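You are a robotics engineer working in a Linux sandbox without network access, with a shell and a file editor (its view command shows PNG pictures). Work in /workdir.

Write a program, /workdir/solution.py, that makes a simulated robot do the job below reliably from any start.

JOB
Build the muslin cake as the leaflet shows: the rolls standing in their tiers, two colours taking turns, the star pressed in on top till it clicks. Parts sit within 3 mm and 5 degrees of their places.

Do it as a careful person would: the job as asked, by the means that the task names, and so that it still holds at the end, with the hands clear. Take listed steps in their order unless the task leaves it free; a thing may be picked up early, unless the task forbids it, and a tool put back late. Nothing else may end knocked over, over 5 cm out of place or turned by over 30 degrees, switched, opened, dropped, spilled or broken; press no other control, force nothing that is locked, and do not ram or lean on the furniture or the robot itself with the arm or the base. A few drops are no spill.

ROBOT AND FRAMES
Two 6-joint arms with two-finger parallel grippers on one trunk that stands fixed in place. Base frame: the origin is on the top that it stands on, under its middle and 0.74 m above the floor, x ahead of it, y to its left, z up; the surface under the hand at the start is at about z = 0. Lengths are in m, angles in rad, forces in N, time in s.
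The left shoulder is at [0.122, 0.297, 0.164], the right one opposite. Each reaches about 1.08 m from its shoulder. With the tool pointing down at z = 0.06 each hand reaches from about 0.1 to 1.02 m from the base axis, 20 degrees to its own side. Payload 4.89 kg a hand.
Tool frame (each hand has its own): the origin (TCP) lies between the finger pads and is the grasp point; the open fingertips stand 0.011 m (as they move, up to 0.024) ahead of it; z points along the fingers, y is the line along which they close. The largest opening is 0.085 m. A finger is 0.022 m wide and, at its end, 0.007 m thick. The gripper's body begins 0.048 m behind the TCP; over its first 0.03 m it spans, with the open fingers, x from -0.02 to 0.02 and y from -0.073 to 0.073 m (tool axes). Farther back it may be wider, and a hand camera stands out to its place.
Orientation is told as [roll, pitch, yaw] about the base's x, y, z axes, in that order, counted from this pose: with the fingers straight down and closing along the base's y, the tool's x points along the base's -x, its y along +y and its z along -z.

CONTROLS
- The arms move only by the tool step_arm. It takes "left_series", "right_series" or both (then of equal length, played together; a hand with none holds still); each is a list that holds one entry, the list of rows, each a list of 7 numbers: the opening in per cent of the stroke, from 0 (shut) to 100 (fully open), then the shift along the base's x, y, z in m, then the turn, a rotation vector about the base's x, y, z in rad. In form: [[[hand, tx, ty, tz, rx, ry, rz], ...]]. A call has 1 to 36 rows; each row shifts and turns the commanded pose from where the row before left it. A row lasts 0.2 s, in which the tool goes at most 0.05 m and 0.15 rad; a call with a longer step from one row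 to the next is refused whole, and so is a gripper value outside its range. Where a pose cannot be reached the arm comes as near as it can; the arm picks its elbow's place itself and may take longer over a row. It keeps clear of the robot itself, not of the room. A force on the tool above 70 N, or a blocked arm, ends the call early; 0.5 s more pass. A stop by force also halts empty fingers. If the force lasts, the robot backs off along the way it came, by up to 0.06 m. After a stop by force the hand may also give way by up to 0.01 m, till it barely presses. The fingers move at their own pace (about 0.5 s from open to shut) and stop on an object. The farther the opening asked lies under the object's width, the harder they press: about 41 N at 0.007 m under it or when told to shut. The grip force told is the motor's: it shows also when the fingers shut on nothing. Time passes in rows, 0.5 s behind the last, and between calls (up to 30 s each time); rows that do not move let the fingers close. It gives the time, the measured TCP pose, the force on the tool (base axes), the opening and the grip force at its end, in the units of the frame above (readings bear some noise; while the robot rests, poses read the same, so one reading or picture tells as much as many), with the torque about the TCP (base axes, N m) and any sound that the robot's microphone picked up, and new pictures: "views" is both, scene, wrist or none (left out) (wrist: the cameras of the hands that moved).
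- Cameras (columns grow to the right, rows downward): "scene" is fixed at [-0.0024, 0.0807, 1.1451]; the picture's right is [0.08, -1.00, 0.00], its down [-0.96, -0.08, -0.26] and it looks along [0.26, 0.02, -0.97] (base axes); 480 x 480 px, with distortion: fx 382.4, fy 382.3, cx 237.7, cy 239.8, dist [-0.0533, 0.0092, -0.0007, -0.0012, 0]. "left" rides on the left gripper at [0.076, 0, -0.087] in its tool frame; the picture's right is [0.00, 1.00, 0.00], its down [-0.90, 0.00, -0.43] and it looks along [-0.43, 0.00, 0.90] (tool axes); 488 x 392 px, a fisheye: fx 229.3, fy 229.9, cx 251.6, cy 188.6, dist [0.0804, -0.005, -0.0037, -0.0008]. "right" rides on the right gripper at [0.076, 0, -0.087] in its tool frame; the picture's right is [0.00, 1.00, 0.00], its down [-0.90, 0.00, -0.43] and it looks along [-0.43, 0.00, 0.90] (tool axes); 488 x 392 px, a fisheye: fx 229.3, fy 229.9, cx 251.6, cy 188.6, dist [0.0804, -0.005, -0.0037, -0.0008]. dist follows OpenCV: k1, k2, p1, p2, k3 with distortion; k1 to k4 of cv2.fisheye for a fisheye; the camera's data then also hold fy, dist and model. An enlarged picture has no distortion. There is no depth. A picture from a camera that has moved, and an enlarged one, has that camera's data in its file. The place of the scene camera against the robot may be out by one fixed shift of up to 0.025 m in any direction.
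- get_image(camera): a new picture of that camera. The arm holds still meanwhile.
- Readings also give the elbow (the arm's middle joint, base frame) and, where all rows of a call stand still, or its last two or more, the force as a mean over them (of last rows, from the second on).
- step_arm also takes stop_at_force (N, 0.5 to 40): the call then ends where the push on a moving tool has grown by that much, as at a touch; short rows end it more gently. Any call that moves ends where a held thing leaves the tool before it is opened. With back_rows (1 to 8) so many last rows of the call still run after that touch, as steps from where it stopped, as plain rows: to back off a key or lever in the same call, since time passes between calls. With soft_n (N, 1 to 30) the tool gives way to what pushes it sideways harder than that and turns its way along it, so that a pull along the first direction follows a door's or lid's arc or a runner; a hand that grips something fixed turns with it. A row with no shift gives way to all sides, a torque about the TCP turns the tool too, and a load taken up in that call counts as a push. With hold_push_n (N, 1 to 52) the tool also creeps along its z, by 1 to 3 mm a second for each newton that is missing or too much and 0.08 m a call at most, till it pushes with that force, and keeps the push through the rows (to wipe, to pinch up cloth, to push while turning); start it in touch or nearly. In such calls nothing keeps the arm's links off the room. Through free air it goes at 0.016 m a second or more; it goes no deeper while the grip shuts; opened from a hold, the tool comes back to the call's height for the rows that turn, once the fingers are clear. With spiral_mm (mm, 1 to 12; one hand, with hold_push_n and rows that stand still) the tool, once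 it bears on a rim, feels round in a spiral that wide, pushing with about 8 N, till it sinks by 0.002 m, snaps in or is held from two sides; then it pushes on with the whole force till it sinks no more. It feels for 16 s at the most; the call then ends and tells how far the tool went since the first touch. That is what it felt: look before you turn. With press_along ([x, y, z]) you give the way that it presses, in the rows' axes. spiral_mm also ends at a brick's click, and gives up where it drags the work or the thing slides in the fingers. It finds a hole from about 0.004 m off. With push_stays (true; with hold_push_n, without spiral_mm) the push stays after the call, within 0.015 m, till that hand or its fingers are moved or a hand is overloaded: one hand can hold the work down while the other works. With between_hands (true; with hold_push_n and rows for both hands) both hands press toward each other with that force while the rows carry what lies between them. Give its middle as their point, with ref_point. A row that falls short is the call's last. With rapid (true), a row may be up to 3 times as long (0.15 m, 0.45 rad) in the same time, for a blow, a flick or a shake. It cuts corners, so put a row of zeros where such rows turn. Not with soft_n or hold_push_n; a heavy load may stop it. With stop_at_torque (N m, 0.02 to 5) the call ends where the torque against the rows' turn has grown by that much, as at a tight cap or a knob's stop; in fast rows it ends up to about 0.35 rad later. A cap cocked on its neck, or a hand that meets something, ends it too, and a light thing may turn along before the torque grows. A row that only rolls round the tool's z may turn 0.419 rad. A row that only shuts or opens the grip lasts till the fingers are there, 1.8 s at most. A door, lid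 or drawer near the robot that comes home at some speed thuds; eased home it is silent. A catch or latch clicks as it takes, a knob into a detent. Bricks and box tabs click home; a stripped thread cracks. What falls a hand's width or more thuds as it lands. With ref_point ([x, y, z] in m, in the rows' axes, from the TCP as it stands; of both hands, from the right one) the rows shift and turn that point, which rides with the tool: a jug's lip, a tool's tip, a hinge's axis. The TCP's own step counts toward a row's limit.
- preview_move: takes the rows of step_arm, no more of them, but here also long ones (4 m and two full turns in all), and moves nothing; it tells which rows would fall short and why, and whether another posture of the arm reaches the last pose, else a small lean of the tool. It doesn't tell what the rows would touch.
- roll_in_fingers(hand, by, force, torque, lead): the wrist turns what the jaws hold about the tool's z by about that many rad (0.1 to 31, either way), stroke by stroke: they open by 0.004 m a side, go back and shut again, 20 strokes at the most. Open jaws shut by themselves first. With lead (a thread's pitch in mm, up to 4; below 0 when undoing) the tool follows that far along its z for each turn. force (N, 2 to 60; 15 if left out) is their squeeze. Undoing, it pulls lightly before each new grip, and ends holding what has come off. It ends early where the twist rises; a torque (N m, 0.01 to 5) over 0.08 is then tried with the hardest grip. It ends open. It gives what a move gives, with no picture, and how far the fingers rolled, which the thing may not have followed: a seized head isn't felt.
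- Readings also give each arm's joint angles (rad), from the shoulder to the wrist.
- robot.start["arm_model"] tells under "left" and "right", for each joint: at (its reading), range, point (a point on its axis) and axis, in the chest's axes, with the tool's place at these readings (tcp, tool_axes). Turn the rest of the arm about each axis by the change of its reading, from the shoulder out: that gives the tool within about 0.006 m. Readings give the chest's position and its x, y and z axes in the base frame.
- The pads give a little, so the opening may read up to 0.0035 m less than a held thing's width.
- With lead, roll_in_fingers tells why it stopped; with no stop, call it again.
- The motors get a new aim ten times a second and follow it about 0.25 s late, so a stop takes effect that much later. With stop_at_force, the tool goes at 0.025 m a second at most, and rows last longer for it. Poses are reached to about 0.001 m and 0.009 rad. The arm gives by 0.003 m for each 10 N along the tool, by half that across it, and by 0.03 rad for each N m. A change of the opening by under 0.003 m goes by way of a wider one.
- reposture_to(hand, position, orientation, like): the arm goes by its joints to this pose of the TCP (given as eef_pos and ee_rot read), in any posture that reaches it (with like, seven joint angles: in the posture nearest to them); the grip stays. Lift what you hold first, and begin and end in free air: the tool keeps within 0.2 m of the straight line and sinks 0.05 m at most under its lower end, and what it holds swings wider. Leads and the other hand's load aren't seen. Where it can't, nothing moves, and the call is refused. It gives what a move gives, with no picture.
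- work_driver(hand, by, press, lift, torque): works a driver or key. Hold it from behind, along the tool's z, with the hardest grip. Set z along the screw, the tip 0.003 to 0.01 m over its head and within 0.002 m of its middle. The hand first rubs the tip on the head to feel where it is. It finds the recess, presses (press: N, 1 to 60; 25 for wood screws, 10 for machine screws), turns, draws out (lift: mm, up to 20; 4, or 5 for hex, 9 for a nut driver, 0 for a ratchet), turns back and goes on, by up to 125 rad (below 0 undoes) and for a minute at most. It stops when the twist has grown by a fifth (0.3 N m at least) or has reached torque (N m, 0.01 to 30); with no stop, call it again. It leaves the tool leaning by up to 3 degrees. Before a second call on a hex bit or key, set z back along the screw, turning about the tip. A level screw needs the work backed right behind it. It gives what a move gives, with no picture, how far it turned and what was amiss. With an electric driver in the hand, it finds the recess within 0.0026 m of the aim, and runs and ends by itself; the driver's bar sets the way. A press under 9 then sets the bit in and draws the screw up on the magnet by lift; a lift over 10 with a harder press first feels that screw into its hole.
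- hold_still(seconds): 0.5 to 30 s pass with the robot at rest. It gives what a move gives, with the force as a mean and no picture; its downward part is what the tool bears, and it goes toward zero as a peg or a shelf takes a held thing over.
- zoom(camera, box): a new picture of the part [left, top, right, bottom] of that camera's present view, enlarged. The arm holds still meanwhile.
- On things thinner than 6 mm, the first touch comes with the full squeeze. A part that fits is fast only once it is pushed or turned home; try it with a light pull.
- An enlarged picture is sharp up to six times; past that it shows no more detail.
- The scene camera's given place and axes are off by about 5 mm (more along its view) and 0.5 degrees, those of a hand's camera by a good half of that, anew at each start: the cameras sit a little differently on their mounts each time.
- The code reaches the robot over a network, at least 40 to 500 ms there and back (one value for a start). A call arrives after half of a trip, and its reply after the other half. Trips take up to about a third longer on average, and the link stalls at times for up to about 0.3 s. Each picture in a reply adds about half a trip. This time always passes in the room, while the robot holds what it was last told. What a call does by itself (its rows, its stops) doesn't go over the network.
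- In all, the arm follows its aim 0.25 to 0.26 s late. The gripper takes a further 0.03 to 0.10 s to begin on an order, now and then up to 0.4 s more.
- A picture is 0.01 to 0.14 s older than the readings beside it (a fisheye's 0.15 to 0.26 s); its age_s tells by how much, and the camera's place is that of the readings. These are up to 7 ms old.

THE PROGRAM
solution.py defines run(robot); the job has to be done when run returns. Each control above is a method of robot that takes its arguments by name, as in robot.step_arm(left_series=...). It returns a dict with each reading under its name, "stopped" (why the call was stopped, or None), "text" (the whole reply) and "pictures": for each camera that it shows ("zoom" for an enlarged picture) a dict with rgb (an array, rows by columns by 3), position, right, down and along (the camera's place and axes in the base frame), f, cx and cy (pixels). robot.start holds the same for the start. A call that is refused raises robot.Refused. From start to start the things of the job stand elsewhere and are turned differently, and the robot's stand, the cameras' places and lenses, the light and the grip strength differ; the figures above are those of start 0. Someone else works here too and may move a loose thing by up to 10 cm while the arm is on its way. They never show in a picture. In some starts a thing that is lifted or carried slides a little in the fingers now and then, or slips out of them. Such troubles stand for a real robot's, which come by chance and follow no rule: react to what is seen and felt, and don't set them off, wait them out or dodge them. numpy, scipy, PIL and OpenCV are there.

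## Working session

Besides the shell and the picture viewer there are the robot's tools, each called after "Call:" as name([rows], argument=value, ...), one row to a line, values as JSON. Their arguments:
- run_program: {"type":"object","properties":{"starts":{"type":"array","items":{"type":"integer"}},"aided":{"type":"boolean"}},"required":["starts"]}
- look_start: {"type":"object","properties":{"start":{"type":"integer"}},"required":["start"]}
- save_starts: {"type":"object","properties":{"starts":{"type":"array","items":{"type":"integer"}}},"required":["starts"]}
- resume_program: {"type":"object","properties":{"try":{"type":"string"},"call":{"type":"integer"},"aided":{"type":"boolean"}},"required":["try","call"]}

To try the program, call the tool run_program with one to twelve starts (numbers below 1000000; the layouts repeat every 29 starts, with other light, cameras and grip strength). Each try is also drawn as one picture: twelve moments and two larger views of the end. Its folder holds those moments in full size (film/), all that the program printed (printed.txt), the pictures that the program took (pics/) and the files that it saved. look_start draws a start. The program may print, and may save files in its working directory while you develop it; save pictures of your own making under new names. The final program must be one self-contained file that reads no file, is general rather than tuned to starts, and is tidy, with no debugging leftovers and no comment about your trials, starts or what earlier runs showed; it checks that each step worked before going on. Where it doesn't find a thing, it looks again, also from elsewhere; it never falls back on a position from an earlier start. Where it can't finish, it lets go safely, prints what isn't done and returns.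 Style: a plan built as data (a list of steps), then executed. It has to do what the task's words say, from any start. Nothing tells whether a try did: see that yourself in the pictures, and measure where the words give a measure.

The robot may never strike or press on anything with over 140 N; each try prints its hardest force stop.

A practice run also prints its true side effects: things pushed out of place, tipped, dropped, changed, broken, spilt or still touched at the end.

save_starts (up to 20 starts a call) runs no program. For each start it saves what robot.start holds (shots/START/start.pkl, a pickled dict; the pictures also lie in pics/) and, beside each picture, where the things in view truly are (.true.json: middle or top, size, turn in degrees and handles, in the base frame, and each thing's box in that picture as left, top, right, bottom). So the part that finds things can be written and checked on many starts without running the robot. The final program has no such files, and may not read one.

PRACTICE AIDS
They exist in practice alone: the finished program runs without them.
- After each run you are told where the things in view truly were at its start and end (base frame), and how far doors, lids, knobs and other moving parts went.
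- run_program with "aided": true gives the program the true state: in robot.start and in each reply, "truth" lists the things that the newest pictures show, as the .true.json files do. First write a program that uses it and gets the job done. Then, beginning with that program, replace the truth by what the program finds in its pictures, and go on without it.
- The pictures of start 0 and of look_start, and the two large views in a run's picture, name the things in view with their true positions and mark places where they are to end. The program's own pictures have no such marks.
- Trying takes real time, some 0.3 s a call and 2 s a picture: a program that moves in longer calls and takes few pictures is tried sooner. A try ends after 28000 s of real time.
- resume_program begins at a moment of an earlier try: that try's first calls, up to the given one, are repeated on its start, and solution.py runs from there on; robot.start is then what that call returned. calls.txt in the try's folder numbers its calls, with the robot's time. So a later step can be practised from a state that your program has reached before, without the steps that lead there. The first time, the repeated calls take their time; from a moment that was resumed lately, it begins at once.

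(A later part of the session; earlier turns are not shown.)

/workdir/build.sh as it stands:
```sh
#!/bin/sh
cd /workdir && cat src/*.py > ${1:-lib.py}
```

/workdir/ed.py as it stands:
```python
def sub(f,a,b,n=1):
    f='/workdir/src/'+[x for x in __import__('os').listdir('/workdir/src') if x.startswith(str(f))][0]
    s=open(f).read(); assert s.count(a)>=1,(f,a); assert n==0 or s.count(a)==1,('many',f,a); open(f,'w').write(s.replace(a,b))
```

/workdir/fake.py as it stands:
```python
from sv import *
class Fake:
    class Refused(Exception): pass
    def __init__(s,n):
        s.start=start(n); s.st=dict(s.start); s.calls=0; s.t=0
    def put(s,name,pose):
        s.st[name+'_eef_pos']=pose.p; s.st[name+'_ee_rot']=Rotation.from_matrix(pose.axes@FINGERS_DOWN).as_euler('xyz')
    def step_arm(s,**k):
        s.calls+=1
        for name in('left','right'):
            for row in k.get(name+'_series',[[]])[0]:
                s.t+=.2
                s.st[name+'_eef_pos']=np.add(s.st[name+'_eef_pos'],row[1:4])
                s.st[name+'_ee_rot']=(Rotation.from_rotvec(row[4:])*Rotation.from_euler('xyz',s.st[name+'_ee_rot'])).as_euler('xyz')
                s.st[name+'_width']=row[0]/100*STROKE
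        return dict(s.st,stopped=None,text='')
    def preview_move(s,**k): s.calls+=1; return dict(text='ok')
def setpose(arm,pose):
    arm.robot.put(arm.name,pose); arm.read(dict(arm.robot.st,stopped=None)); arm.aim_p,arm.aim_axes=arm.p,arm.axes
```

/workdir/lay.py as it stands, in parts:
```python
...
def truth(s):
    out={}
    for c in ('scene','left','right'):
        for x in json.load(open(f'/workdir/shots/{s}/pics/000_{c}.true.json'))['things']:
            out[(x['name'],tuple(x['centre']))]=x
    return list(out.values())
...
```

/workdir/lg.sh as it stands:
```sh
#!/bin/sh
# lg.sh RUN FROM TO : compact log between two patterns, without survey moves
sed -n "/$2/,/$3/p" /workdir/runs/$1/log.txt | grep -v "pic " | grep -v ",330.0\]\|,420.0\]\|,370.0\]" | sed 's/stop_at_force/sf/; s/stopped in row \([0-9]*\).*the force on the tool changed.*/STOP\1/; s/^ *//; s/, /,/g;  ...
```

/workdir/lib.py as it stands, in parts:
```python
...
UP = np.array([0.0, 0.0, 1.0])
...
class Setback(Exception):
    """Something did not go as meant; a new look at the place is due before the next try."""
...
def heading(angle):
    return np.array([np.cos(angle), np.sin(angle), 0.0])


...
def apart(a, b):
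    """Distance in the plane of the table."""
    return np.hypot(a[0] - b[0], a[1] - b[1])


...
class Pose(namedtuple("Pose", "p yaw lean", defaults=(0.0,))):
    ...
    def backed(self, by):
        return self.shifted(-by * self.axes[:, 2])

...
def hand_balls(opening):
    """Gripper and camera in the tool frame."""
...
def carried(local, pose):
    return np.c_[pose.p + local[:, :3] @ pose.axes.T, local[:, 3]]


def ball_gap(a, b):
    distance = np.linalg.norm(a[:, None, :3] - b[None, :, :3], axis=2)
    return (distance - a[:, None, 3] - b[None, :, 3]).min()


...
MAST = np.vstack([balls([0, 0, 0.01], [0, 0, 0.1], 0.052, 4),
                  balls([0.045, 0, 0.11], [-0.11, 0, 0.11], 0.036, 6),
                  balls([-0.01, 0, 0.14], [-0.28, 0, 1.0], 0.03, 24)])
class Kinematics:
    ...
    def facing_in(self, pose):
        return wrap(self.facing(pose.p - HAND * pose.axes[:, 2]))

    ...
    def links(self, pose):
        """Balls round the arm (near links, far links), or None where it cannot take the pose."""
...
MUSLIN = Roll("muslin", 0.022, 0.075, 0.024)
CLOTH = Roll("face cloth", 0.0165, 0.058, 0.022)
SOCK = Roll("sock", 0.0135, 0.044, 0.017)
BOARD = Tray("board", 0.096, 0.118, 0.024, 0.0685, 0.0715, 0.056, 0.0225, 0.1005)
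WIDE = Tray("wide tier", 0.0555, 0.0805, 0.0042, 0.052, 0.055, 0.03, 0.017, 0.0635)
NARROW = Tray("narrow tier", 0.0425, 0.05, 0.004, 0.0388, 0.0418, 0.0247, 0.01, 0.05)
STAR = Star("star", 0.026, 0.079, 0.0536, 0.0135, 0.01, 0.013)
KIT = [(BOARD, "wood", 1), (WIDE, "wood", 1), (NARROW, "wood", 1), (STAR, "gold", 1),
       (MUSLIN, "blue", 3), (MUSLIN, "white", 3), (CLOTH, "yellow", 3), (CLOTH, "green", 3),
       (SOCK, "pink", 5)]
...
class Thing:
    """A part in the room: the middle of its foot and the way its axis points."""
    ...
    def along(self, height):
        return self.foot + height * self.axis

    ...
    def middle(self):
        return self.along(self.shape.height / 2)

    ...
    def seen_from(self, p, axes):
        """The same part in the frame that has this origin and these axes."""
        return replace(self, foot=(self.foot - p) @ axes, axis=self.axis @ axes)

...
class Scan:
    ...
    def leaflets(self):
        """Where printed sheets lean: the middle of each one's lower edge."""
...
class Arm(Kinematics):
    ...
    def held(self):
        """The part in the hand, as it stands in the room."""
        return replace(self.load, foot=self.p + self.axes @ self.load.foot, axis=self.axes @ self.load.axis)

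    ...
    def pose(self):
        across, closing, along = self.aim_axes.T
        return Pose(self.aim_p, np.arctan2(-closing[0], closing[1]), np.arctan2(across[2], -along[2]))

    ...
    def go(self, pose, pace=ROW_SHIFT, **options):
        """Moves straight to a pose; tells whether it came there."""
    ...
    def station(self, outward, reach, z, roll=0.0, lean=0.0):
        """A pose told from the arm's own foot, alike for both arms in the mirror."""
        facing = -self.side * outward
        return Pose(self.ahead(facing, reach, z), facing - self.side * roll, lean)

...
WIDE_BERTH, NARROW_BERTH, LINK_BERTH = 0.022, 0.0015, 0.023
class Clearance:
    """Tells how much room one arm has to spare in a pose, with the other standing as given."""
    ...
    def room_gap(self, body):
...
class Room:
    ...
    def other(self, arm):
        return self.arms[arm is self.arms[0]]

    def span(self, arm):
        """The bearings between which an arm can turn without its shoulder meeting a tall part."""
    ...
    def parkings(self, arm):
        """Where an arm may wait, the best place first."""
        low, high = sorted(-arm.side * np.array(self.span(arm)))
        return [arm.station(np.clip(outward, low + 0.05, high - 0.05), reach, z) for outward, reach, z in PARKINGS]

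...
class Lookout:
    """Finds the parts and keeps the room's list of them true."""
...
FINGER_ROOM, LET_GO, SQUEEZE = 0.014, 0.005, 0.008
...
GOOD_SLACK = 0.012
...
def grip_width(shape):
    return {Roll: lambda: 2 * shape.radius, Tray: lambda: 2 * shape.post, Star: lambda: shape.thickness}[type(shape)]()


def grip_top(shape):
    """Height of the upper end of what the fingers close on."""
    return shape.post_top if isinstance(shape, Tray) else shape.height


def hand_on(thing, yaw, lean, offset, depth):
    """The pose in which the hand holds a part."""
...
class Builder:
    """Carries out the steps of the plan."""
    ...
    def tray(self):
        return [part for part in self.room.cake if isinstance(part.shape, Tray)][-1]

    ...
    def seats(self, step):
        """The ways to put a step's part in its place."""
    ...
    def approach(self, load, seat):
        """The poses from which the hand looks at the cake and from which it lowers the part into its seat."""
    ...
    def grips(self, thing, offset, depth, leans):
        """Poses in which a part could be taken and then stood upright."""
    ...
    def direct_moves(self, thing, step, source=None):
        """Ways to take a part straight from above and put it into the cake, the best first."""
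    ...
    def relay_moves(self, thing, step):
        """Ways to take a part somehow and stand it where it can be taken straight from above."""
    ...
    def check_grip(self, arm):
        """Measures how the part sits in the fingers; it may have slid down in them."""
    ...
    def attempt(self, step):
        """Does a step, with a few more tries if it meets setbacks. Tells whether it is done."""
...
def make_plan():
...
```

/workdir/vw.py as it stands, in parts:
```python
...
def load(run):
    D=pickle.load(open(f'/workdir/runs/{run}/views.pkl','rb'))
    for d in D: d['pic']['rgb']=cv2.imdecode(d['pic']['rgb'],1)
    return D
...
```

```bash
cd /workdir && grep "choose\|^==\|SETBACK" runs/015_start16/log.txt | cut -c1-230 | tail -42
```

```text
  choose -> (<wide tier [565.0, 197.5, 0.0] ax[0.0, 0.0] s1.08>, M(11.9,right,park[181.5, 843.7, 420.0],P([565.0, 197.5, 62.4],5.50,0.00),(5.5, 0.0))) 0.4s 
!! SETBACK ('the fingers did not close on the wide tier', array([0.56551157, 0.19483321, 0.04025   ]))
  choose -> (<wide tier [635.5, 162.3, 0.0] ax[0.0, 0.0] s1.48>, M(11.9,right,park[181.5, 843.7, 420.0],P([635.5, 162.3, 62.4],0.79,0.00),(0.79, 0.0))) 0.5s 
== stand face cloth 1 (yellow) in the wide tier clock 619.7 791.2 cpu 188 wall 1380
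  choose -> (<yellow face cloth [377.5, -97.5, 0.0] ax[0.0, 0.0] s0.69>, M(11.7,right,park[181.5, 843.7, 420.0],P([381.0, -95.5, 59.0],0.52,0.00),(0.49, 0.004))) 4.1s 
== stand face cloth 2 (green) in the wide tier clock 619.7 843.8 cpu 192 wall 1420
  choose -> (<green face cloth [330.0, -362.5, 0.0] ax[0.0, 0.0] s0.74>, M(17.0,left,park[480.4, -287.9, 420.0],P([327.1, -363.3, 58.7],0.26,-0.25),None)) 8.3s 
  choose -> (<green face cloth [290.0, -327.5, 0.0] ax[0.0, 0.0] s0.74>, M(11.6,left,park[479.1, -283.7, 420.0],P([290.0, -323.5, 59.0],1.57,0.00),(1.53, 0.004))) 0.3s 
== stand face cloth 3 (yellow) in the wide tier clock 930.4 860.1 cpu 202 wall 1481
  choose -> (<yellow face cloth [210.0, -395.0, 0.0] ax[0.0, 0.0] s0.71>, M(17.0,left,park[479.1, -283.7, 420.0],P([212.6, -393.5, 58.7],3.67,-0.25),None)) 2.0s 
  choose -> (<yellow face cloth [320.0, -297.5, 0.0] ax[0.0, 0.0] s0.71>, M(6.7,right,park[181.5, 843.7, 420.0],P([316.5, -295.5, 59.0],5.76,0.00),(5.71, -0.004))) 0.6s 
== stand face cloth 4 (green) in the wide tier clock 999.8 1041.2 cpu 230 wall 1583
  choose -> (<green face cloth [392.5, -325.0, 0.0] ax[0.0, 0.0] s0.75>, M(17.0,left,park[479.2, -284.0, 420.0],P([389.5, -325.0, 58.7],0.00,-0.25),None)) 2.0s 
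  choose -> (<green face cloth [320.0, -297.5, 0.0] ax[0.0, 0.0] s0.75>, M(5.4,right,park[181.5, 843.7, 420.0],P([317.2, -294.7, 59.0],5.50,0.00),(6.74, -0.004))) 0.6s 
== stand face cloth 5 (yellow) in the wide tier clock 1105.2 1152.5 cpu 246 wall 1673
  choose -> (<yellow face cloth [387.5, -567.5, 0.0] ax[0.0, 0.0] s0.72>, M(11.6,left,park[476.1, -274.9, 420.0],P([387.5, -559.7, 56.2],4.71,-0.70),None)) 0.8s 
  choose -> (<yellow face cloth [320.0, -297.5, 0.0] ax[0.0, 0.0] s0.72>, M(6.0,right,park[181.5, 843.7, 420.0],P([323.9, -296.5, 59.0],0.26,0.00),(4.64, 0.004))) 0.6s 
== stand face cloth 6 (green) in the wide tier clock 1234.0 1274.0 cpu 314 wall 1815
  choose -> (<green face cloth [520.0, -505.0, 0.0] ax[0.0, 0.0] s0.75>, M(11.6,left,park[480.3, -287.5, 420.0],P([516.1, -498.3, 56.2],5.24,-0.70),None)) 0.8s 
  choose -> (<green face cloth [410.0, -297.5, 0.0] ax[0.0, 0.0] s0.75>, M(7.5,right,park[181.5, 843.7, 420.0],P([410.0, -297.5, 69.0],5.24,0.00),(5.24, 0.0))) 0.6s 
== put the narrow tier on the peg clock 1360.5 1399.7 cpu 369 wall 1952
  choose -> (<narrow tier [482.5, -162.5, 0.0] ax[0.0, 0.0] s1.25>, M(11.9,right,park[181.5, 843.7, 420.0],P([482.5, -162.5, 50.0],5.50,0.00),(5.5, 0.0))) 0.5s 
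== stand sock 1 (pink) in the narrow tier clock 1360.5 1436.5 cpu 371 wall 1982
  choose -> (<pink sock [380.0, -227.5, 0.0] ax[0.0, 0.0] s0.74>, M(11.3,right,park[181.5, 843.7, 420.0],P([383.5, -225.5, 50.6],0.52,0.00),(0.5, 0.004))) 0.3s 
== stand sock 2 (pink) in the narrow tier clock 1360.5 1474.9 cpu 371 wall 2013
  choose -> (<pink sock [477.5, -287.5, 0.0] ax[0.0, 0.0] s0.68>, M(11.3,right,park[181.5, 843.7, 420.0],P([477.5, -283.5, 50.6],1.57,0.00),(1.74, 0.004))) 0.5s 
== stand sock 3 (pink) in the narrow tier clock 1360.5 1512.5 cpu 372 wall 2043
  choose -> (<pink sock [342.5, -465.0, 0.0] ax[0.0, 0.0] s0.75>, M(17.0,left,park[477.9, -280.3, 420.0],P([339.9, -462.4, 50.1],2.36,0.25),None)) 1.7s 
  choose -> (<pink sock [320.0, -417.5, 0.0] ax[0.0, 0.0] s0.75>, M(17.0,left,park[479.3, -284.5, 420.0],P([316.4, -418.5, 50.1],0.26,-0.25),None)) 9.0s 
!! SETBACK ('the pink sock cannot be brought to the cake',)
  choose -> (<pink sock [320.0, -417.5, 0.0] ax[0.0, 0.0] s0.75>, M(17.0,left,park[480.7, -288.7, 420.0],P([316.8, -415.6, 50.1],2.62,0.25),None)) 8.7s 
  choose -> (<pink sock [320.0, -417.5, 0.0] ax[0.0, 0.0] s0.75>, M(17.0,left,park[477.9, -280.3, 420.0],P([316.3, -417.5, 50.1],0.00,-0.25),None)) 7.9s 
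!! SETBACK ('the pink sock cannot be brought to the cake',)
  choose -> (<pink sock [320.0, -417.5, 0.0] ax[0.0, 0.0] s0.75>, M(17.0,left,park[478.4, -281.8, 420.0],P([316.4, -418.5, 50.1],3.40,0.25),None)) 9.6s 
  choose -> (<pink sock [320.0, -417.5, 0.0] ax[0.0, 0.0] s0.75>, M(17.0,left,park[479.8, -286.0, 420.0],P([316.8, -415.6, 50.1],2.62,0.25),None)) 9.6s 
!! SETBACK ('the pink sock cannot be brought to the cake',)
  choose -> (<pink sock [320.0, -417.5, 0.0] ax[0.0, 0.0] s0.75>, M(17.0,left,park[481.1, -290.2, 420.0],P([316.8, -415.6, 50.1],2.62,0.25),None)) 7.6s 
  choose -> (<pink sock [320.0, -417.5, 0.0] ax[0.0, 0.0] s0.75>, M(17.0,left,park[478.4, -281.8, 420.0],P([316.3, -417.5, 50.1],0.00,-0.25),None)) 6.7s 
!! SETBACK ('the pink sock cannot be brought to the cake',)
  choose -> (<pink sock [320.0, -417.5, 0.0] ax[0.0, 0.0] s0.75>, M(17.0,left,park[479.8, -286.0, 420.0],P([316.8, -415.6, 50.1],2.62,0.25),None)) 9.5s 
  choose -> (<pink sock [320.0, -417.5, 0.0] ax[0.0, 0.0] s0.75>, M(17.0,left,park[481.1, -290.2, 420.0],P([316.4, -418.5, 50.1],0.26,-0.25),None)) 8.4s 
!! SETBACK ('the pink sock cannot be brought to the cake',)
```

```bash
cd /workdir && ./lg.sh 015_start19 "^== stand face cloth 6" "^== put the narrow" 200 | head -80
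```

```text
== stand face cloth 6 (green) in the wide tier clock 737.1 466.6 cpu 220 wall 1433
choose -> (<green face cloth [572.5,-227.5,0.0] s0.71>,M(11.7,left,park[181.6,-843.8,420.0],P([572.5,-227.5,69.0],5.24,0.00),(5.24,0.0))) 0.5s 
mv 467 l 17 P([572.5,-227.5,112.2],5.24,0.00) err [-0.1,-0.3,1.0] [-2,-3,3] F [0.7,0.3,1.0] w 46.4   
fit_roll <green face cloth [572.5,-227.5,0.0] s0.71> -> <green face cloth [577.7,-227.1,0.0] s0.91> 0.1s T[-0.3,-1.1,0.0] cam[0.7,-0.8] tilt 0 yaw 25.0
mv 469 l 3 P([577.7,-227.1,86.2],-1.05,0.00) err [-0.6,0.8,0.5] [-2,-3,3] F [0.8,-0.6,-0.7] w 46.4   
mv 470 l 1 P([578.2,-227.7,86.2],-1.05,0.00) err [-1.1,0.1,0.3] [-2,-3,3] F [-0.7,-0.2,-0.6] w 46.4   
mv 471 l 6 P([578.2,-227.7,69.0],-1.05,0.00) err [0.1,-0.4,-0.3] [-2,-3,3] F [-0.2,0.4,0.5] w 46.4 sf   
mv 472 l 1 P([578.2,-227.7,69.0],-1.05,0.00) err [0.1,-0.5,-0.0] [-2,-3,3] F [0.2,-0.4,0.3] w 32.8   
mv 473 l 3 P([578.2,-227.7,81.0],-1.05,0.00) err [0.2,-0.3,-0.3] [-2,-3,3] F [0.1,0.0,-0.7] w 32.8   
!! SETBACK ('the green face cloth slipped out of the fingers',array([ 0.57654726,-0.22641338, 0.05470267]))
mv 474 l 4 P([577.7,-227.1,124.2],-1.05,0.00) err [-0.1,-0.3,-0.5] [-5,4,3] F [-0.4,-1.0,0.4] w 25.4 stopped in row 4 (left hand): the held thing left the tool; the commanded pose is now the measured 
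mv 475 l 1 P([577.6,-227.4,123.7],-1.04,-0.00) err [-0.2,-0.1,1.0] [-1,-4,0] F [0.5,1.0,0.4] w 30.6   
mv 476 l 14 P([577.5,-227.3,183.7],-1.04,-0.00) err [-0.5,-0.0,0.0] [-1,-4,0] F [0.6,-0.1,-0.2] w 30.6 sf   
mv 479 l 17 P([541.0,-246.9,259.3],-2.62,0.20) err [0.6,-0.4,-0.3] [-2,-4,3] F [-0.1,-0.1,0.6] w 30.6   
mv 483 l 25 P([544.1,-245.1,259.8],0.52,-0.10) err [-1.3,0.3,0.1] [0,-4,0] F [1.0,0.3,-0.3] w 30.6   
mv 487 l 13 P([557.8,-194.0,259.8],-1.05,-0.10) err [-0.8,0.4,-0.3] [-2,1,-4] F [0.0,-0.2,-0.2] w 30.6   
mv 491 l 21 P([576.5,-185.4,259.8],1.57,0.20) err [-0.0,-0.2,-0.4] [-2,0,-2] F [0.1,0.6,0.3] w 30.6   
choose -> (<green face cloth [576.5,-226.4,0.0] s0.89>,M(11.7,left,park[181.6,-843.8,420.0],P([576.5,-226.4,69.0],2.09,0.00),(8.38,0.0))) 0.5s 
mv 495 l 12 P([576.5,-226.4,112.2],2.09,0.00) err [1.1,-0.6,0.4] [2,1,1] F [-0.5,-0.4,0.7] w 47.1   
fit_roll <green face cloth [576.5,-226.4,0.0] s0.89> -> <green face cloth [577.1,-225.2,0.0] s0.91> 0.0s T[0.1,0.8,0.0] cam[0.6,-0.5] tilt 0 yaw 22.0
mv 497 l 3 P([577.1,-225.2,86.2],2.09,0.00) err [-0.8,-0.7,-0.1] [2,1,1] F [-0.2,-1.1,0.4] w 47.1   
mv 498 l 1 P([577.9,-224.6,86.2],2.09,0.00) err [-0.6,-0.1,-1.4] [0,0,1] F [-0.6,-0.4,0.2] w 47.1   
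mv 499 l 6 P([577.9,-224.6,69.0],2.09,0.00) err [-0.1,0.1,-0.2] [0,0,1] F [-0.4,0.3,-1.1] w 47.1 sf   
mv 500 l 1 P([577.9,-224.6,69.0],2.09,0.00) err [0.0,0.1,0.2] [0,0,1] F [0.4,0.5,2.3] w 32.0   
mv 501 l 3 P([577.9,-224.6,81.0],2.09,0.00) err [-0.3,0.1,-0.6] [2,1,1] F [-0.3,0.7,-0.8] w 32.0   
mv 502 l 4 P([577.1,-225.2,124.2],2.09,0.00) err [-0.3,-0.2,-0.3] [0,0,1] F [0.0,0.1,0.1] w 32.0   
mv 504 l 20 P([288.7,158.7,286.2],2.09,0.00) err [-0.1,-0.0,-1.1] [0,0,1] F [0.4,-0.3,1.2] w 32.0   
fit_tray <wide tier [320.7,103.3,100.5] s0.88> -> <wide tier [320.5,104.6,100.5] s0.98> 0.1s T[-0.5,0.6,-0.2] cam[0.8,0.2] tilt 0 yaw -108.0
fit_roll <green face cloth [288.7,158.5,215.9] s0.89> -> <green face cloth [289.2,158.9,215.9] s0.84> 0.0s T[-0.8,-0.1,-0.1] cam[0.3,0.8] tilt 0 yaw 22.0
fit_roll <green face cloth [288.7,158.5,210.9] s0.89> -> <green face cloth [287.4,162.2,210.9] s0.80> 0.0s T[-2.6,3.2,-5.1] cam[4.1,0.7] tilt 0 yaw 22.0
fit_roll <green face cloth [288.7,158.5,205.9] s0.89> -> None 0.0s T[-1.3,-0.5,-10.1] cam[0.2,1.4] tilt 0 yaw 22.0 rolled face cloth [0.033,0.033,0.058]
fit_roll <green face cloth [288.7,158.5,200.9] s0.89> -> None 0.0s T[-1.3,-0.5,-15.1] cam[0.2,1.4] tilt 0 yaw 22.0 rolled face cloth [0.033,0.033,0.058]
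fit_roll <green face cloth [288.7,158.5,215.9] s0.89> -> <green face cloth [289.2,158.9,215.9] s0.84> 0.0s T[-0.8,-0.1,-0.1] cam[0.3,0.8] tilt 0 yaw 22.0
fit_shifted_roll <green face cloth [288.7,158.5,215.9] s0.89> -> <green face cloth [289.2,158.9,215.9] s0.84> 0.1s T[-0.8,-0.1,-0.1] cam[0.3,0.8] tilt 0 yaw 22.0
mv 507 l 24 P([338.4,72.4,239.2],2.09,0.00) err [-13.7,20.5,10.9] [0,0,1] F [0.7,0.3,-0.1] w 32.0 sf STOP19
mv 508 l 17 P([324.7,92.9,204.7],2.10,0.00) err [0.0,-0.1,45.3] [0,0,0] F [0.5,-0.3,0.2] w 32.0 sf soft_n STOP3
mv 509 l 1 P([324.7,92.8,253.0],2.10,0.00) err [0.1,0.0,0.2] [0,0,0] F [-0.3,0.5,0.0] w 32.0   
mv 510 l 7 P([340.4,71.9,253.0],2.09,0.00) err [0.7,-0.1,-0.4] [0,0,1] F [-0.1,0.8,-1.0] w 32.0 sf   
mv 511 l 18 P([340.4,71.9,205.1],2.09,0.00) err [1.1,-0.2,-0.2] [0,0,1] F [0.2,0.7,-0.6] w 32.0 sf soft_n   
mv 512 l 3 P([336.8,75.1,202.7],2.09,0.00) err [-0.7,0.2,0.9] [-1,0,0] F [0.0,-0.4,0.1] w 32.0 sf   
mv 513 l 1 P([337.4,75.0,202.7],2.09,0.00) err [-0.2,0.4,0.7] [2,1,0] F [0.3,0.8,0.3] w 32.0   
mv 514 l 7 P([337.4,75.0,187.2],2.09,0.00) err [-0.4,0.5,0.1] [0,0,0] F [-0.8,0.0,0.6] w 32.0 sf soft_n   
mv 515 l 1 P([337.0,75.5,187.3],2.09,0.00) err [0.0,0.0,0.0] [0,0,0] F [-0.8,0.7,0.0] w 38.4   
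mv 516 l 6 P([337.0,75.5,204.3],2.09,0.00) err [-0.5,-0.1,0.5] [0,0,0] F [0.2,0.5,0.0] w 38.4 sf   
mv 517 l 3 P([337.0,75.5,230.3],2.09,0.00) err [-0.3,-0.4,0.3] [0,0,0] F [-0.7,0.4,0.1] w 38.4   
fit_roll <green face cloth [337.7,74.8,104.7] s0.84> -> <green face cloth [336.4,75.4,104.7] s0.89> 0.0s T[-0.6,0.4,-0.3] cam[0.6,0.3] tilt 0 yaw 19.0
== put the narrow tier on the peg clock 812.6 466.6 cpu 225 wall 1492
```

```bash
cd /workdir && cat sv.py lay.py; python3 - <<'E'
from lay import truth
import numpy as np
for s in range(20):
    T=truth(s)
    b=[t for t in T if 'board' in t['name']]
    P=np.array([t['centre'][:2] for t in T])
    print(s,len(T),np.round(b[0]['centre'][:2],3) if b else None,'x',P[:,0].min().round(2),P[:,0].max().round(2),'y',P[:,1].min().round(2),P[:,1].max().round(2),[ (t['name'],t['tilt']) for t in T if t['tilt']>5])
E
```

```text
import glob,pickle,sys; sys.path.insert(0,'/workdir')
from lib import *
from lay import truth
def surveys():
    o={}
    for f in sorted(glob.glob('runs/00[78]_start*/survey.pkl')): o[int(f.split('start')[1].split('/')[0])]=f
    return dict(sorted(o.items()))
def start(s): return pickle.load(open(f'shots/{s}/start.pkl','rb'))
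def views(s,f=None):
    D=pickle.load(open(f or surveys()[s],'rb')); S=start(s) if s<20 else start(0); K={n:Kinematics(S,n) for n in('left','right')}; V=[]
    for d in D:
        B=[MAST]+[k.column for k in K.values()]
        for n,k in K.items():
            p=Pose(*d['poses'][n]); B+=[*(k.links(p) or []),carried(hand_balls(STROKE),p)]
        V.append(View(d['pic'],robot=np.vstack(B)))
    for n in K:
        mine=[v for v,d in zip(V,D) if d['arm']==n]; t=table_tint(mine)
        for v in mine: v.tint=t
    return V
def mosaic(sc,z=0.03):
    G=np.stack([sc.x,sc.y,0*sc.x+z],-1); T=0;W=1e-9
    for v in sc.views:
        uv=v.pixels(G).astype(np.float32); d=np.linalg.norm(G-v.centre,axis=-1); w=((cv2.remap(v.depth,uv,None,cv2.INTER_NEAREST)>d)*(.4/d)**10)[...,None]
        T=T+w*cv2.remap(v.rgb,uv,None,cv2.INTER_LINEAR)/v.tint; W=W+w
    return np.clip(T/W,0,255).astype(np.uint8)
import json,pickle,numpy as np,cv2
def truth(s):
    out={}
    for c in ('scene','left','right'):
        for x in json.load(open(f'/workdir/shots/{s}/pics/000_{c}.true.json'))['things']:
            out[(x['name'],tuple(x['centre']))]=x
    return list(out.values())
if __name__=='__main__':
    S=190
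    M=np.full((4*230,5*400,3),255,np.uint8)
    names={}
    for s in range(20):
        d=pickle.load(open(f'shots/{s}/start.pkl','rb'))
        T=truth(s)
        ox,oy=(s%5)*400+230,(s//5)*230+190
        P=lambda p:(int(ox-p[1]*S),int(oy-p[0]*S))
        cv2.putText(M,str(s),(ox-220,oy-160),0,0.7,(0,0,0),2)
        B={}
        for a in('left','right'):
            b=d['arm_model'][a]['point'][0];B[a]=np.array(b[:2]);cv2.circle(M,P(b),int(.075*S),(0,0,0),1)
            cv2.drawMarker(M,P(d[a+'_eef_pos']),(0,0,255),0,8)
        cv2.circle(M,P((0,0)),8,(0,0,0),-1)
        mind=[];gap=[]
        for x in T:
            names.setdefault(x['name'],x['size'])
            col={'rolled muslin':(255,100,0),'rolled face cloth':(0,160,0),'rolled sock':(200,0,255)}.get(x['name'],(0,100,160))
            cv2.circle(M,P(x['centre']),int(x['size'][0]/2*S),col,-1)
            if x['tilt']>2: print('TILT',s,x)
            c=np.array(x['centre'][:2])
            mind.append(min(np.linalg.norm(c-B[a]) for a in B))
            for y in T:
                if y is not x and 'roll' in x['name']: gap.append(np.linalg.norm(c-y['centre'][:2])-x['size'][0]/2-y['size'][0]/2)
        print(s,len(T),B['left'],B['right'],'closest to base',np.round(sorted(mind)[:3],3),'gap',np.round(sorted(gap)[:4],3),'pole',round(min(np.linalg.norm(x['centre'][:2]) for x in T if 'roll' in x['name']),3))
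    print(names)
    cv2.imwrite('pics/lay.png',M)
0 16 [0.186 0.093] x 0.14 0.5 y -0.33 0.55 []
1 16 [0.407 0.482] x 0.06 0.52 y 0.01 0.92 []
2 16 [ 0.32 -0.03] x 0.08 0.53 y -0.35 0.36 []
3 16 [0.32 0.07] x 0.16 0.52 y -0.32 0.52 []
4 16 [ 0.284 -0.05 ] x 0.03 0.52 y -0.48 0.4 []
5 16 [ 0.174 -0.105] x 0.15 0.5 y -0.4 0.4 []
6 16 [0.326 0.097] x 0.1 0.59 y -0.34 0.55 []
7 16 [0.266 0.   ] x 0.1 0.5 y -0.44 0.49 []
8 16 [0.252 0.004] x 0.0 0.47 y -0.44 0.45 [('rolled face cloth', 90)]
9 16 [0.327 0.387] x 0.09 0.6 y -0.09 0.71 []
10 16 [0.229 0.075] x 0.17 0.64 y -0.35 0.38 []
11 16 [0.32 0.02] x 0.09 0.54 y -0.32 0.39 []
12 16 [ 0.422 -0.067] x 0.09 0.59 y -0.51 0.45 []
13 16 [0.256 0.086] x 0.12 0.55 y -0.29 0.53 []
14 16 [ 0.27  -0.136] x 0.16 0.6 y -0.6 0.32 []
15 16 [ 0.32 -0.03] x 0.06 0.59 y -0.37 0.4 []
16 16 [ 0.176 -0.19 ] x 0.09 0.57 y -0.57 0.32 []
17 16 [ 0.32 -0.03] x 0.04 0.53 y -0.48 0.42 []
18 16 [0.318 0.607] x 0.12 0.51 y 0.11 0.98 []
19 16 [0.32  0.104] x 0.06 0.59 y -0.33 0.53 []
```

```bash
cd /workdir && cat > sim.py <<'E'
# plan-only simulator: perfect motion and sight
import sys,time,pickle
from fake import *
import lib
class World(Fake):
    def step_arm(s,**k):
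        for name in('left','right'):
            for row in k.get(name+'_series',[[]])[0]:
                if np.linalg.norm(row[1:4])>.05 or np.linalg.norm(row[4:])>.15: print('   ROW TOO LONG',np.round(row,3))
        r=super().step_arm(**k)
        for a in s.B.room.arms:
            shapes=[a.load.shape] if a.load else [t.shape for t in s.B.room.loose if np.linalg.norm(t.along(grip_top(t.shape)-.012)-r[a.name+'_eef_pos'])<.035 or (not t.upright and np.linalg.norm(t.middle-r[a.name+'_eef_pos'])<.035)]
            if shapes: r[a.name+'_width']=max(r[a.name+'_width'],grip_width(shapes[0])-.0005)
        r['heard']='snap' if s.B.room.arms and any(a.load and a.load.shape is STAR and a.held.foot[2]<.215 for a in s.B.room.arms) else ''
        return r
Builder.measure=lambda self,arm,thing,reach: thing
Builder.sight_cake=lambda self,arm: None
Builder.check_grip=lambda self,arm: None
Builder.find_cake=lambda self: None
Lookout.look_round=lambda self,place: None
Lookout.survey=lambda self: None
SH={'cake board':BOARD,'rolled muslin':MUSLIN,'rolled face cloth':CLOTH,'rolled sock':SOCK,'wide cake tier':WIDE,'narrow cake tier':NARROW}
def layout(s,seed=0,lying=0):
    rng=np.random.default_rng(seed*100+s); T=[]
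    shift=np.r_[rng.uniform(-.03,.03),rng.uniform(-.1,.1),0]*(seed>0); flip=np.array([1,-1 if seed%4==3 else 1,1])
    for x in truth(s):
        t=Thing(SH[x['name']],'wood',(np.array(x['centre'])*[1,1,0]+shift)*flip,UP,1.,sure=True)
        if x['tilt']>45: t.axis=heading(np.radians(x['yaw']-90)); t.foot=t.foot+t.shape.radius*UP-t.shape.height/2*t.axis
        T.append(t)
    b=T[0].foot; ys=[t.foot[1] for t in T]
    edge=max([t.foot[0]+t.shape.radius for t in T if abs(t.foot[1]-b[1])<.21]+[.47])+.02
    def ok(p,sh,me=None): return (all(apart(p,t.middle)>t.shape.radius+sh.radius+.025 for t in T if t is not me) and apart(p,(0,0))>.09
        and min(apart(p,(.06,.42)),apart(p,(.06,-.42)))>(.13 if sh is STAR else .11 if isinstance(sh,Roll) else .24))
    def spot(sh,me=None):
        while True:
            lo,hi=(min(ys),b[1]) if (sh is SOCK)==(flip[1]>0) else (b[1],max(ys))
            p=np.array([rng.uniform(.08,edge-.03),rng.uniform(lo-.02,hi+.02),0])
            if ok(p,sh,me): return p
    for t in T[1:]:
        if seed and min(apart(t.middle,(.06,.42)),apart(t.middle,(.06,-.42)))<(.11 if isinstance(t.shape,Roll) else .24) or apart(t.middle,(0,0))<.08: t.foot=t.foot+(spot(t.shape,t)-t.middle)*[1,1,0]
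    for shape,n in((MUSLIN,6),(CLOTH,6),(SOCK,5),(WIDE,1),(NARROW,1),(STAR,1)):
        while sum(t.shape is shape for t in T)<n: T.append(Thing(shape,'wood',spot(shape),UP,1.,rng.uniform(0,np.pi),True))
        cols=rng.permutation([c for sh,c,k in KIT if sh is shape for _ in range(k)])
        for t,c in zip([t for t in T if t.shape is shape],cols): t.colour=str(c)
    for t in rng.choice([t for t in T if isinstance(t.shape,Roll) and t.upright],lying,replace=False):
        m=t.foot; t.axis=heading(rng.uniform(0,6.28)); t.foot=m+t.shape.radius*UP-t.shape.height/2*t.axis
    return T,[np.array([edge,b[1],.3])]
def make(s,seed=0,lying=0):
    W=World(s); B=W.B=Builder(W); R=B.room; T,R.leaflets=layout(s,seed,lying); R.cake,R.loose=T[:1],T[1:]; R.wall=max(R.leaflets[0][0]+.19,.7)
    for a in R.arms: setpose(a,a.station(0.2,.35,.4))
    for a in R.arms: setpose(a,R.parkings(a)[0])
    return B
def play(s,seed=0,lying=0):
    t0=time.process_time(); B=make(s,seed,lying); B.robot.relays=0; sd=B.set_down
    def counted(*a): B.robot.relays+=1; return sd(*a)
    B.set_down=counted; res='ok'
    lib.TRIES=2
    for i,step in enumerate(make_plan()[2:]):
        if not B.attempt(step):
            res='FAIL '+step.words; del B.set_down; B.robot.start=None
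            for a in B.room.arms: a.lens=None; a.reply={}
            B.robot.st.pop('pictures',None)
            pickle.dump((B,i+2),open(f'/tmp/fail_{s}_{seed}_{lying}.pkl','wb')); break
    print(s,seed,lying,'board',np.round(B.room.cake[0].foot[:2],2),res,'relays',B.robot.relays,'sim %.0f cpu %.0f'%(B.robot.t,time.process_time()-t0),flush=True)
def revive(name):
    B,i=pickle.load(open(f'/tmp/fail_{name}.pkl','rb')); K={s.name:s for s,_,_ in KIT}
    for t in B.room.loose+B.room.cake+[a.load for a in B.room.arms if a.load]: t.shape=K[t.shape.name]
    return B,make_plan()[i]
if __name__=='__main__':
    for a in sys.argv[1:]: play(*map(int,a.split(',')))
E
python3 - <<'E'
from ed import sub
sub(80,'''        self.check_grip(arm)
        return arm, self.seats(step)[number]''','''        self.check_grip(arm)
        seat = self.seats(step)[number]
        if not arm.go(self.approach(arm.load, seat)[1], 0.02):
            raise Setback(f"the {arm.load} cannot be brought over its place")
        return arm, seat''')
E
./build.sh; export OMP_NUM_THREADS=1; (timeout 550 python3 sim.py 0 1 2 3 4 5 6 7 8 9 > /tmp/a.txt 2>&1 &  timeout 550 python3 sim.py 16 10 11 12 13 14 15 17 18 19 > /tmp/b.txt 2>&1; wait); cat /tmp/a.txt /tmp/b.txt
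```

```text
0 0 0 board [0.19 0.09] ok relays 2 sim 517 cpu 25
1 0 0 board [0.41 0.48] ok relays 3 sim 466 cpu 24
2 0 0 board [ 0.32 -0.03] ok relays 0 sim 424 cpu 11
3 0 0 board [0.32 0.07] ok relays 1 sim 421 cpu 17
press the star in: the star cannot be brought to the cake
press the star in: the star cannot be brought to the cake
4 0 0 board [ 0.28 -0.05] FAIL press the star in relays 2 sim 492 cpu 19
5 0 0 board [ 0.17 -0.1 ] ok relays 0 sim 440 cpu 15
6 0 0 board [0.33 0.1 ] ok relays 1 sim 447 cpu 16
7 0 0 board [0.27 0.  ] ok relays 1 sim 519 cpu 24
8 0 0 board [0.25 0.  ] ok relays 1 sim 541 cpu 22
stand muslin 4 (white) in the board: there is no free spot for the white muslin
Traceback (most recent call last):
  File "/workdir/sim.py", line 70, in <module>
    for a in sys.argv[1:]: play(*map(int,a.split(',')))
                           ~~~~^^^^^^^^^^^^^^^^^^^^^^^^
  File "/workdir/sim.py", line 59, in play
    if not B.attempt(step):
           ~~~~~~~~~^^^^^^
  File "/workdir/lib.py", line 1723, in attempt
    step.action(self, step)
    ~~~~~~~~~~~^^^^^^^^^^^^
  File "/workdir/lib.py", line 1646, in stand_roll
    arm, seat = self.bring(step)
                ~~~~~~~~~~^^^^^^
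  File "/workdir/lib.py", line 1582, in bring
    arm, number = self.move.arm, [seat.yaw for seat in self.seats(step)].index(self.move.seat.yaw)
                                 ~~~~~~~~~~~~~~~~~~~~~~~~~~~~~~~~~~~~~~~~~~~~~^^^^^^^^^^^^^^^^^^^^
ValueError: np.float64(5.707226654021458) is not in list
stand sock 2 (pink) in the narrow tier: the pink sock cannot be brought to the cake
stand sock 2 (pink) in the narrow tier: the pink sock cannot be brought to the cake
16 0 0 board [ 0.18 -0.19] FAIL stand sock 2 (pink) in the narrow tier relays 8 sim 556 cpu 122
stand muslin 1 (blue) in the board: the right arm has no free way
stand muslin 1 (blue) in the board: the right arm has no free way
10 0 0 board [0.23 0.08] FAIL stand muslin 1 (blue) in the board relays 0 sim 17 cpu 2
11 0 0 board [0.32 0.02] ok relays 0 sim 464 cpu 16
12 0 0 board [ 0.42 -0.07] ok relays 0 sim 468 cpu 16
stand muslin 5 (blue) in the board: the right arm has no free way
13 0 0 board [0.26 0.09] ok relays 1 sim 497 cpu 26
14 0 0 board [ 0.27 -0.14] ok relays 4 sim 498 cpu 31
15 0 0 board [ 0.32 -0.03] ok relays 2 sim 491 cpu 21
17 0 0 board [ 0.32 -0.03] ok relays 0 sim 501 cpu 18
18 0 0 board [0.32 0.61] ok relays 3 sim 467 cpu 24
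19 0 0 board [0.32 0.1 ] ok relays 1 sim 486 cpu 19
```

```bash
cd /workdir && cat > t_dbg.py <<'E'
from sim import *
import sys
def parts(cl,pose,opening,berth,load=None):
    self=cl; links=self.arm.links(pose)
    if links is None: return 'noIK'
    if not self.span[0] <= self.arm.facing_in(pose) <= self.span[1]: return 'span %.2f'%self.arm.facing_in(pose)
    hand = carried(hand_balls(opening), pose); lowest = (hand[:, 2] - hand[:, 3]).min()
    if load is not None: hand = np.vstack([hand, carried(load, pose)])
    moving = np.vstack([hand, links[1]])
    d=dict(low=lowest - 0.002, room=self.room_gap(hand) - berth, links=self.room_gap(np.vstack(links)[3:]) - LINK_BERTH,own=ball_gap(hand, links[0]) - 0.022, col=ball_gap(hand, self.arm.column) - 0.015,
      mast=ball_gap(moving, MAST) - 0.005, ocol=ball_gap(moving, self.other[:4]) - 0.02,other=ball_gap(np.vstack([moving, links[0]]), self.other[4:]) - 0.045)
    k=min(d,key=d.get); return '%s %.1f'%(k,d[k]*1e3)
def P(p): return f"P({np.round(p.p*1e3).astype(int).tolist()},{p.yaw:.2f},{p.lean:.2f})"
def report(B,step):
    R=B.room; print(step.words,'cake',np.round(B.tray.foot,3),'leaf',R.leaflets)
    for a in R.arms: print(' ',a.name,P(a.pose),'span',np.round(R.span(a),2),'facing %.2f'%a.facing_in(a.pose),a.load)
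    th=[t for t in R.loose if t.kind==(step.shape,step.colour)] or [a.held for a in R.arms if a.load]
    print('  things',[(np.round(t.middle[:2],3).tolist(),round(float(t.yaw),2),bool(t.upright)) for t in th])
    for a in R.arms:
        for n in range(4):
            cl=Clearance(R,a,R.parkings(R.other(a))[n],th[0]); o=[]
            for seat in B.seats(step)[:4]:
                standing = replace(th[0], foot=seat.foot, axis=UP); pose = hand_on(standing, seat.yaw, 0.0, seat.offset, seat.depth)
                v,e,f = B.approach(standing.seen_from(pose.p, pose.axes), seat); op=grip_width(th[0].shape)+LET_GO
                o.append((round(float(seat.yaw),2),parts(cl,v,op,WIDE_BERTH),parts(cl,e,op,NARROW_BERTH),parts(cl,f,op,-GOOD_SLACK)))
            print('  ',a.name,n,o)
    for t in th:
        D=B.direct_moves(t,step); print('  direct',len(D),[(m.arm.name,round(m.merit*1e3,1),P(m.grip),round(float(m.seat.yaw),2)) for m in D[:3]])
        M=B.relay_moves(t,step); print('  relay',len(M),[(m.arm.name,round(m.merit*1e3,1),P(m.grip)) for m in M[:3]])
if __name__=='__main__':
    for n in sys.argv[1:]: report(*revive(n))
E
python3 t_dbg.py 4_0_0 16_0_0 10_0_0
```

```text
press the star in cake [ 0.284 -0.05   0.164] leaf [array([ 0.4955, -0.05  ,  0.3   ])]
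  left P([185, 257, 122],2.42,-0.25) span [-3.17  0.48] facing -0.34 None
  right P([182, -844, 420],-1.60,0.00) span [-3.17  3.18] facing -1.60 None
  things [([0.17, 0.27], 2.42, True)]
   left 0 [(1.57, 'room 64.0', 'room 45.1', 'room 39.6'), (-1.57, 'room 64.1', 'room 45.1', 'room 39.6')]
   left 1 [(1.57, 'room 64.0', 'room 45.1', 'room 39.6'), (-1.57, 'other 61.1', 'room 45.1', 'room 39.6')]
   left 2 [(1.57, 'room 64.0', 'room 45.1', 'room 39.6'), (-1.57, 'room 64.1', 'room 45.1', 'room 39.6')]
   left 3 [(1.57, 'room 64.0', 'room 45.1', 'room 39.6'), (-1.57, 'other 9.2', 'room 45.1', 'room 39.6')]
   right 0 [(1.57, 'room 64.0', 'room 45.1', 'room 39.6'), (-1.57, 'room 64.1', 'room 45.1', 'room 39.6')]
   right 1 [(1.57, 'room 64.0', 'room 45.1', 'room 39.6'), (-1.57, 'room 64.1', 'room 45.1', 'room 39.6')]
   right 2 [(1.57, 'room 64.0', 'room 45.1', 'room 39.6'), (-1.57, 'room 64.1', 'room 45.1', 'room 39.6')]
   right 3 [(1.57, 'room 64.0', 'room 45.1', 'room 39.6'), (-1.57, 'room 64.1', 'room 45.1', 'room 39.6')]
  direct 0 []
  relay 6 [('left', 17.0, 'P([172, 268, 65],2.42,-0.25)'), ('left', 14.0, 'P([175, 266, 64],2.42,-0.50)'), ('left', 14.0, 'P([175, 266, 64],5.56,0.50)')]
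stand sock 2 (pink) in the narrow tier cake [ 0.176 -0.19   0.164] leaf [array([ 0.5455, -0.19  ,  0.3   ])]
  left P([260, -420, 90],0.52,0.00) span [-3.17  3.18] facing -1.18 None
  right P([479, -284, 420],0.01,0.00) span [-0.03  3.17] facing 0.01 None
  things [([0.452, -0.57], 2.52, True), ([0.257, -0.531], 1.21, True), ([0.415, -0.416], 2.13, True), ([0.26, -0.42], 0.52, True)]
   left 0 [(1.74, 'other 47.7', 'room 32.8', 'room 17.0'), (4.88, 'other -3.6', 'room 32.8', 'room 17.0')]
   left 1 [(1.74, 'room 57.2', 'room 32.8', 'room 17.0'), (4.88, 'other -28.9', 'room 32.8', 'room 17.0')]
   left 2 [(1.74, 'room 57.2', 'room 32.8', 'room 17.0'), (4.88, 'other -31.6', 'room 32.8', 'room 17.0')]
   left 3 [(1.74, 'room 57.2', 'room 32.8', 'room 17.0'), (4.88, 'other -15.9', 'room 32.8', 'room 17.0')]
   right 0 [(1.74, 'room 57.2', 'room 32.8', 'room 17.0'), (4.88, 'room 53.6', 'room 32.8', 'room 17.0')]
   right 1 [(1.74, 'room 57.2', 'room 32.8', 'room 17.0'), (4.88, 'room 53.6', 'room 32.8', 'room 17.0')]
   right 2 [(1.74, 'room 57.2', 'room 32.8', 'room 17.0'), (4.88, 'room 53.6', 'room 32.8', 'room 17.0')]
   right 3 [(1.74, 'room 57.2', 'room 32.8', 'room 17.0'), (4.88, 'room 53.6', 'room 32.8', 'room 17.0')]
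  direct 0 []
  relay 1 [('left', 11.0, 'P([449, -561, 47],1.83,0.75)')]
  direct 0 []
  relay 18 [('left', np.float64(15.8), 'P([257, -527, 50],1.57,0.25)'), ('left', np.float64(15.8), 'P([257, -527, 50],4.71,-0.25)'), ('left', 14.0, 'P([261, -525, 49],1.05,0.50)')]
  direct 0 []
  relay 51 [('left', 14.0, 'P([408, -416, 49],0.00,-0.50)'), ('left', 14.0, 'P([408, -418, 49],0.26,-0.50)'), ('left', 14.0, 'P([413, -409, 49],1.83,0.50)')]
  direct 22 [('left', np.float64(3.3), 'P([260, -416, 51],1.57,0.00)', 1.74), ('left', np.float64(3.2), 'P([261, -417, 51],1.31,0.00)', 1.74), ('left', np.float64(3.0), 'P([262, -417, 51],1.05,0.00)', 1.74)]
  relay 52 [('left', 20.0, 'P([260, -420, 51],0.52,0.00)'), ('left', 20.0, 'P([260, -420, 51],0.79,0.00)'), ('left', 20.0, 'P([260, -420, 51],1.05,0.00)')]
stand muslin 1 (blue) in the board cake [0.229 0.075 0.   ] leaf [array([0.5365, 0.075 , 0.3   ])]
  left P([-84, 695, 500],2.50,0.00) span [-3.18  3.17] facing 2.50 None
  right P([177, 307, 201],0.26,0.00) span [-3.16  3.16] facing 1.23 blue muslin
  things [([0.469, 0.214], 0.0, True), ([0.637, 0.332], 0.0, True)]
   left 0 [(0.49, 'room 82.2', 'room 64.0', 'room 23.2'), (3.63, 'room 82.2', 'room 64.0', 'room 23.2')]
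   left 1 [(0.49, 'room 82.2', 'room 64.0', 'room 23.2'), (3.63, 'room 82.2', 'room 64.0', 'room 23.2')]
   left 2 [(0.49, 'room 82.2', 'room 64.0', 'room 23.2'), (3.63, 'room 82.2', 'room 64.0', 'room 23.2')]
   left 3 [(0.49, 'room 82.2', 'room 64.0', 'room 23.2'), (3.63, 'room 82.2', 'room 64.0', 'room 23.2')]
   right 0 [(0.49, 'room 82.2', 'room 64.0', 'room 23.2'), (3.63, 'room 82.2', 'room 64.0', 'room 23.2')]
   right 1 [(0.49, 'room 82.2', 'room 64.0', 'room 23.2'), (3.63, 'room 82.2', 'room 64.0', 'room 23.2')]
   right 2 [(0.49, 'other 76.7', 'room 64.0', 'room 23.2'), (3.63, 'other 52.5', 'room 64.0', 'room 23.2')]
   right 3 [(0.49, 'other 50.1', 'room 64.0', 'room 23.2'), (3.63, 'room 82.2', 'room 64.0', 'room 23.2')]
  direct 92 [('right', np.float64(11.8), 'P([472, 216, 73],0.52,0.00)', 0.49), ('right', np.float64(11.8), 'P([473, 215, 73],0.26,0.00)', 0.49), ('right', np.float64(11.4), 'P([472, 217, 73],0.79,0.00)', 0.49)]
  relay 273 [('left', 20.0, 'P([469, 214, 73],0.00,0.00)'), ('left', 20.0, 'P([469, 214, 73],0.26,0.00)'), ('left', 20.0, 'P([469, 214, 73],0.52,0.00)')]
  direct 0 []
  relay 20 [('left', np.float64(11.3), 'P([637, 337, 71],4.71,-0.50)'), ('left', np.float64(8.9), 'P([637, 339, 70],4.71,-0.70)'), ('left', np.float64(8.3), 'P([637, 339, 70],1.57,0.75)')]
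```

```bash
cd /workdir && sed -n '/^== find the board/,/^== stand muslin 1/p' runs/015_start16/log.txt | grep -A23 "^loose" | cut -c1-100; cat > t_ly.py <<'E'
from t_dbg import *
B=make(8); R=B.room; b=R.cake[0]
R.loose=[Thing(SOCK,'pink',np.array([.255,-.3725,0]),UP),Thing(CLOTH,'green',np.array([.375,-.4375,0]),UP)]
ax=np.array([np.radians(54.9),np.radians(16.2),0]); t=Thing(CLOTH,'yellow',np.array([.1875,-.4195,.0165]),ax/np.linalg.norm(ax)); R.loose.append(t)
R.cake+=[Thing(WIDE,'wood',b.along(.1),UP)]
step=make_plan()[13]; print(step.words)
for a in R.arms:
    cl=Clearance(R,a,R.parkings(R.other(a))[0],t)
    for g in B.grips(t,0.,.022,()):
        print(a.name,P(g),[parts(cl,g.backed(k),.047,NARROW_BERTH) for k in (0,.03,.065)])
E
python3 t_ly.py
```

```text
loose
   <narrow tier [482.5, -162.5, 0.0] ax[0.0, 0.0] s1.25>
   <wide tier [565.0, 197.5, 0.0] ax[0.0, 0.0] s1.08>
   <blue muslin [287.5, 15.0, 0.0] ax[0.0, 0.0] s0.78>
   <blue muslin [92.5, 0.0, 0.0] ax[0.0, 0.0] s0.78>
   <blue muslin [265.0, 130.0, 0.0] ax[0.0, 0.0] s0.77>
   <pink sock [152.5, -597.5, 0.0] ax[0.0, 0.0] s0.75>
   <green face cloth [520.0, -505.0, 0.0] ax[0.0, 0.0] s0.75>
   <pink sock [342.5, -465.0, 0.0] ax[0.0, 0.0] s0.75>
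   <green face cloth [392.5, -325.0, 0.0] ax[0.0, 0.0] s0.75>
   <pink sock [522.5, -435.0, 0.0] ax[0.0, 0.0] s0.74>
   <green face cloth [330.0, -362.5, 0.0] ax[0.0, 0.0] s0.74>
   <pink sock [380.0, -227.5, 0.0] ax[0.0, 0.0] s0.74>
   <yellow face cloth [387.5, -567.5, 0.0] ax[0.0, 0.0] s0.72>
   <yellow face cloth [210.0, -395.0, 0.0] ax[0.0, 0.0] s0.71>
   <yellow face cloth [377.5, -97.5, 0.0] ax[0.0, 0.0] s0.69>
   <pink sock [477.5, -287.5, 0.0] ax[0.0, 0.0] s0.68>
   <star [435.9, 2.0, 0.2] ax[0.0, 0.0] s0.94>
   <white muslin [264.3, 316.5, 0.0] ax[0.0, 0.0] s0.86>
   <white muslin [385.6, 314.4, 0.0] ax[0.0, 0.0] s0.87>
   <white muslin [378.4, 120.8, 0.0] ax[0.0, 0.0] s0.86>
   <board [177.5, -187.5, 0.0] ax[0.0, 0.0] s1.36>
leaflets [array([ 0.53      , -1.18      ,  0.37466109]), array([ 0.565     , -0.144     ,  0.308352
== stand muslin 1 (blue) in the board clock 409.6 395.2 cpu 173 wall 1115
stand face cloth 5 (yellow) in the wide tier
left P([242, -403, 25],0.29,1.00) ['other -53.7', 'other -30.3', 'other 0.4']
left P([241, -404, 27],0.29,0.80) ['other -80.9', 'other -59.5', 'other -28.9']
left P([239, -404, 29],-2.85,-0.55) ['other -48.7', 'other -47.3', 'other -35.2']
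left P([240, -404, 27],-2.85,-0.75) ['other -29.0', 'other -22.5', 'other -7.0']
left P([188, -419, 25],-2.85,1.00) ['other -106.4', 'other -116.8', 'noIK']
left P([190, -419, 27],-2.85,0.80) ['other -122.5', 'other -118.5', 'other -97.4']
left P([192, -418, 29],0.29,-0.55) ['other -128.8', 'other -125.1', 'other -124.6']
left P([190, -419, 27],0.29,-0.75) ['other -100.9', 'other -96.8', 'other -95.3']
right P([242, -403, 25],0.29,1.00) ['room -17.5', 'room -8.5', 'room 3.0']
right P([241, -404, 27],0.29,0.80) ['room -14.4', 'room -8.5', 'room 5.6']
right P([239, -404, 29],-2.85,-0.55) ['room -8.2', 'room -7.4', 'room 15.5']
right P([240, -404, 27],-2.85,-0.75) ['room -13.0', 'room -8.5', 'room 7.5']
right P([188, -419, 25],-2.85,1.00) ['noIK', 'noIK', 'noIK']
right P([190, -419, 27],-2.85,0.80) ['noIK', 'noIK', 'noIK']
right P([192, -418, 29],0.29,-0.55) ['noIK', 'noIK', 'noIK']
right P([190, -419, 27],0.29,-0.75) ['noIK', 'noIK', 'noIK']
```

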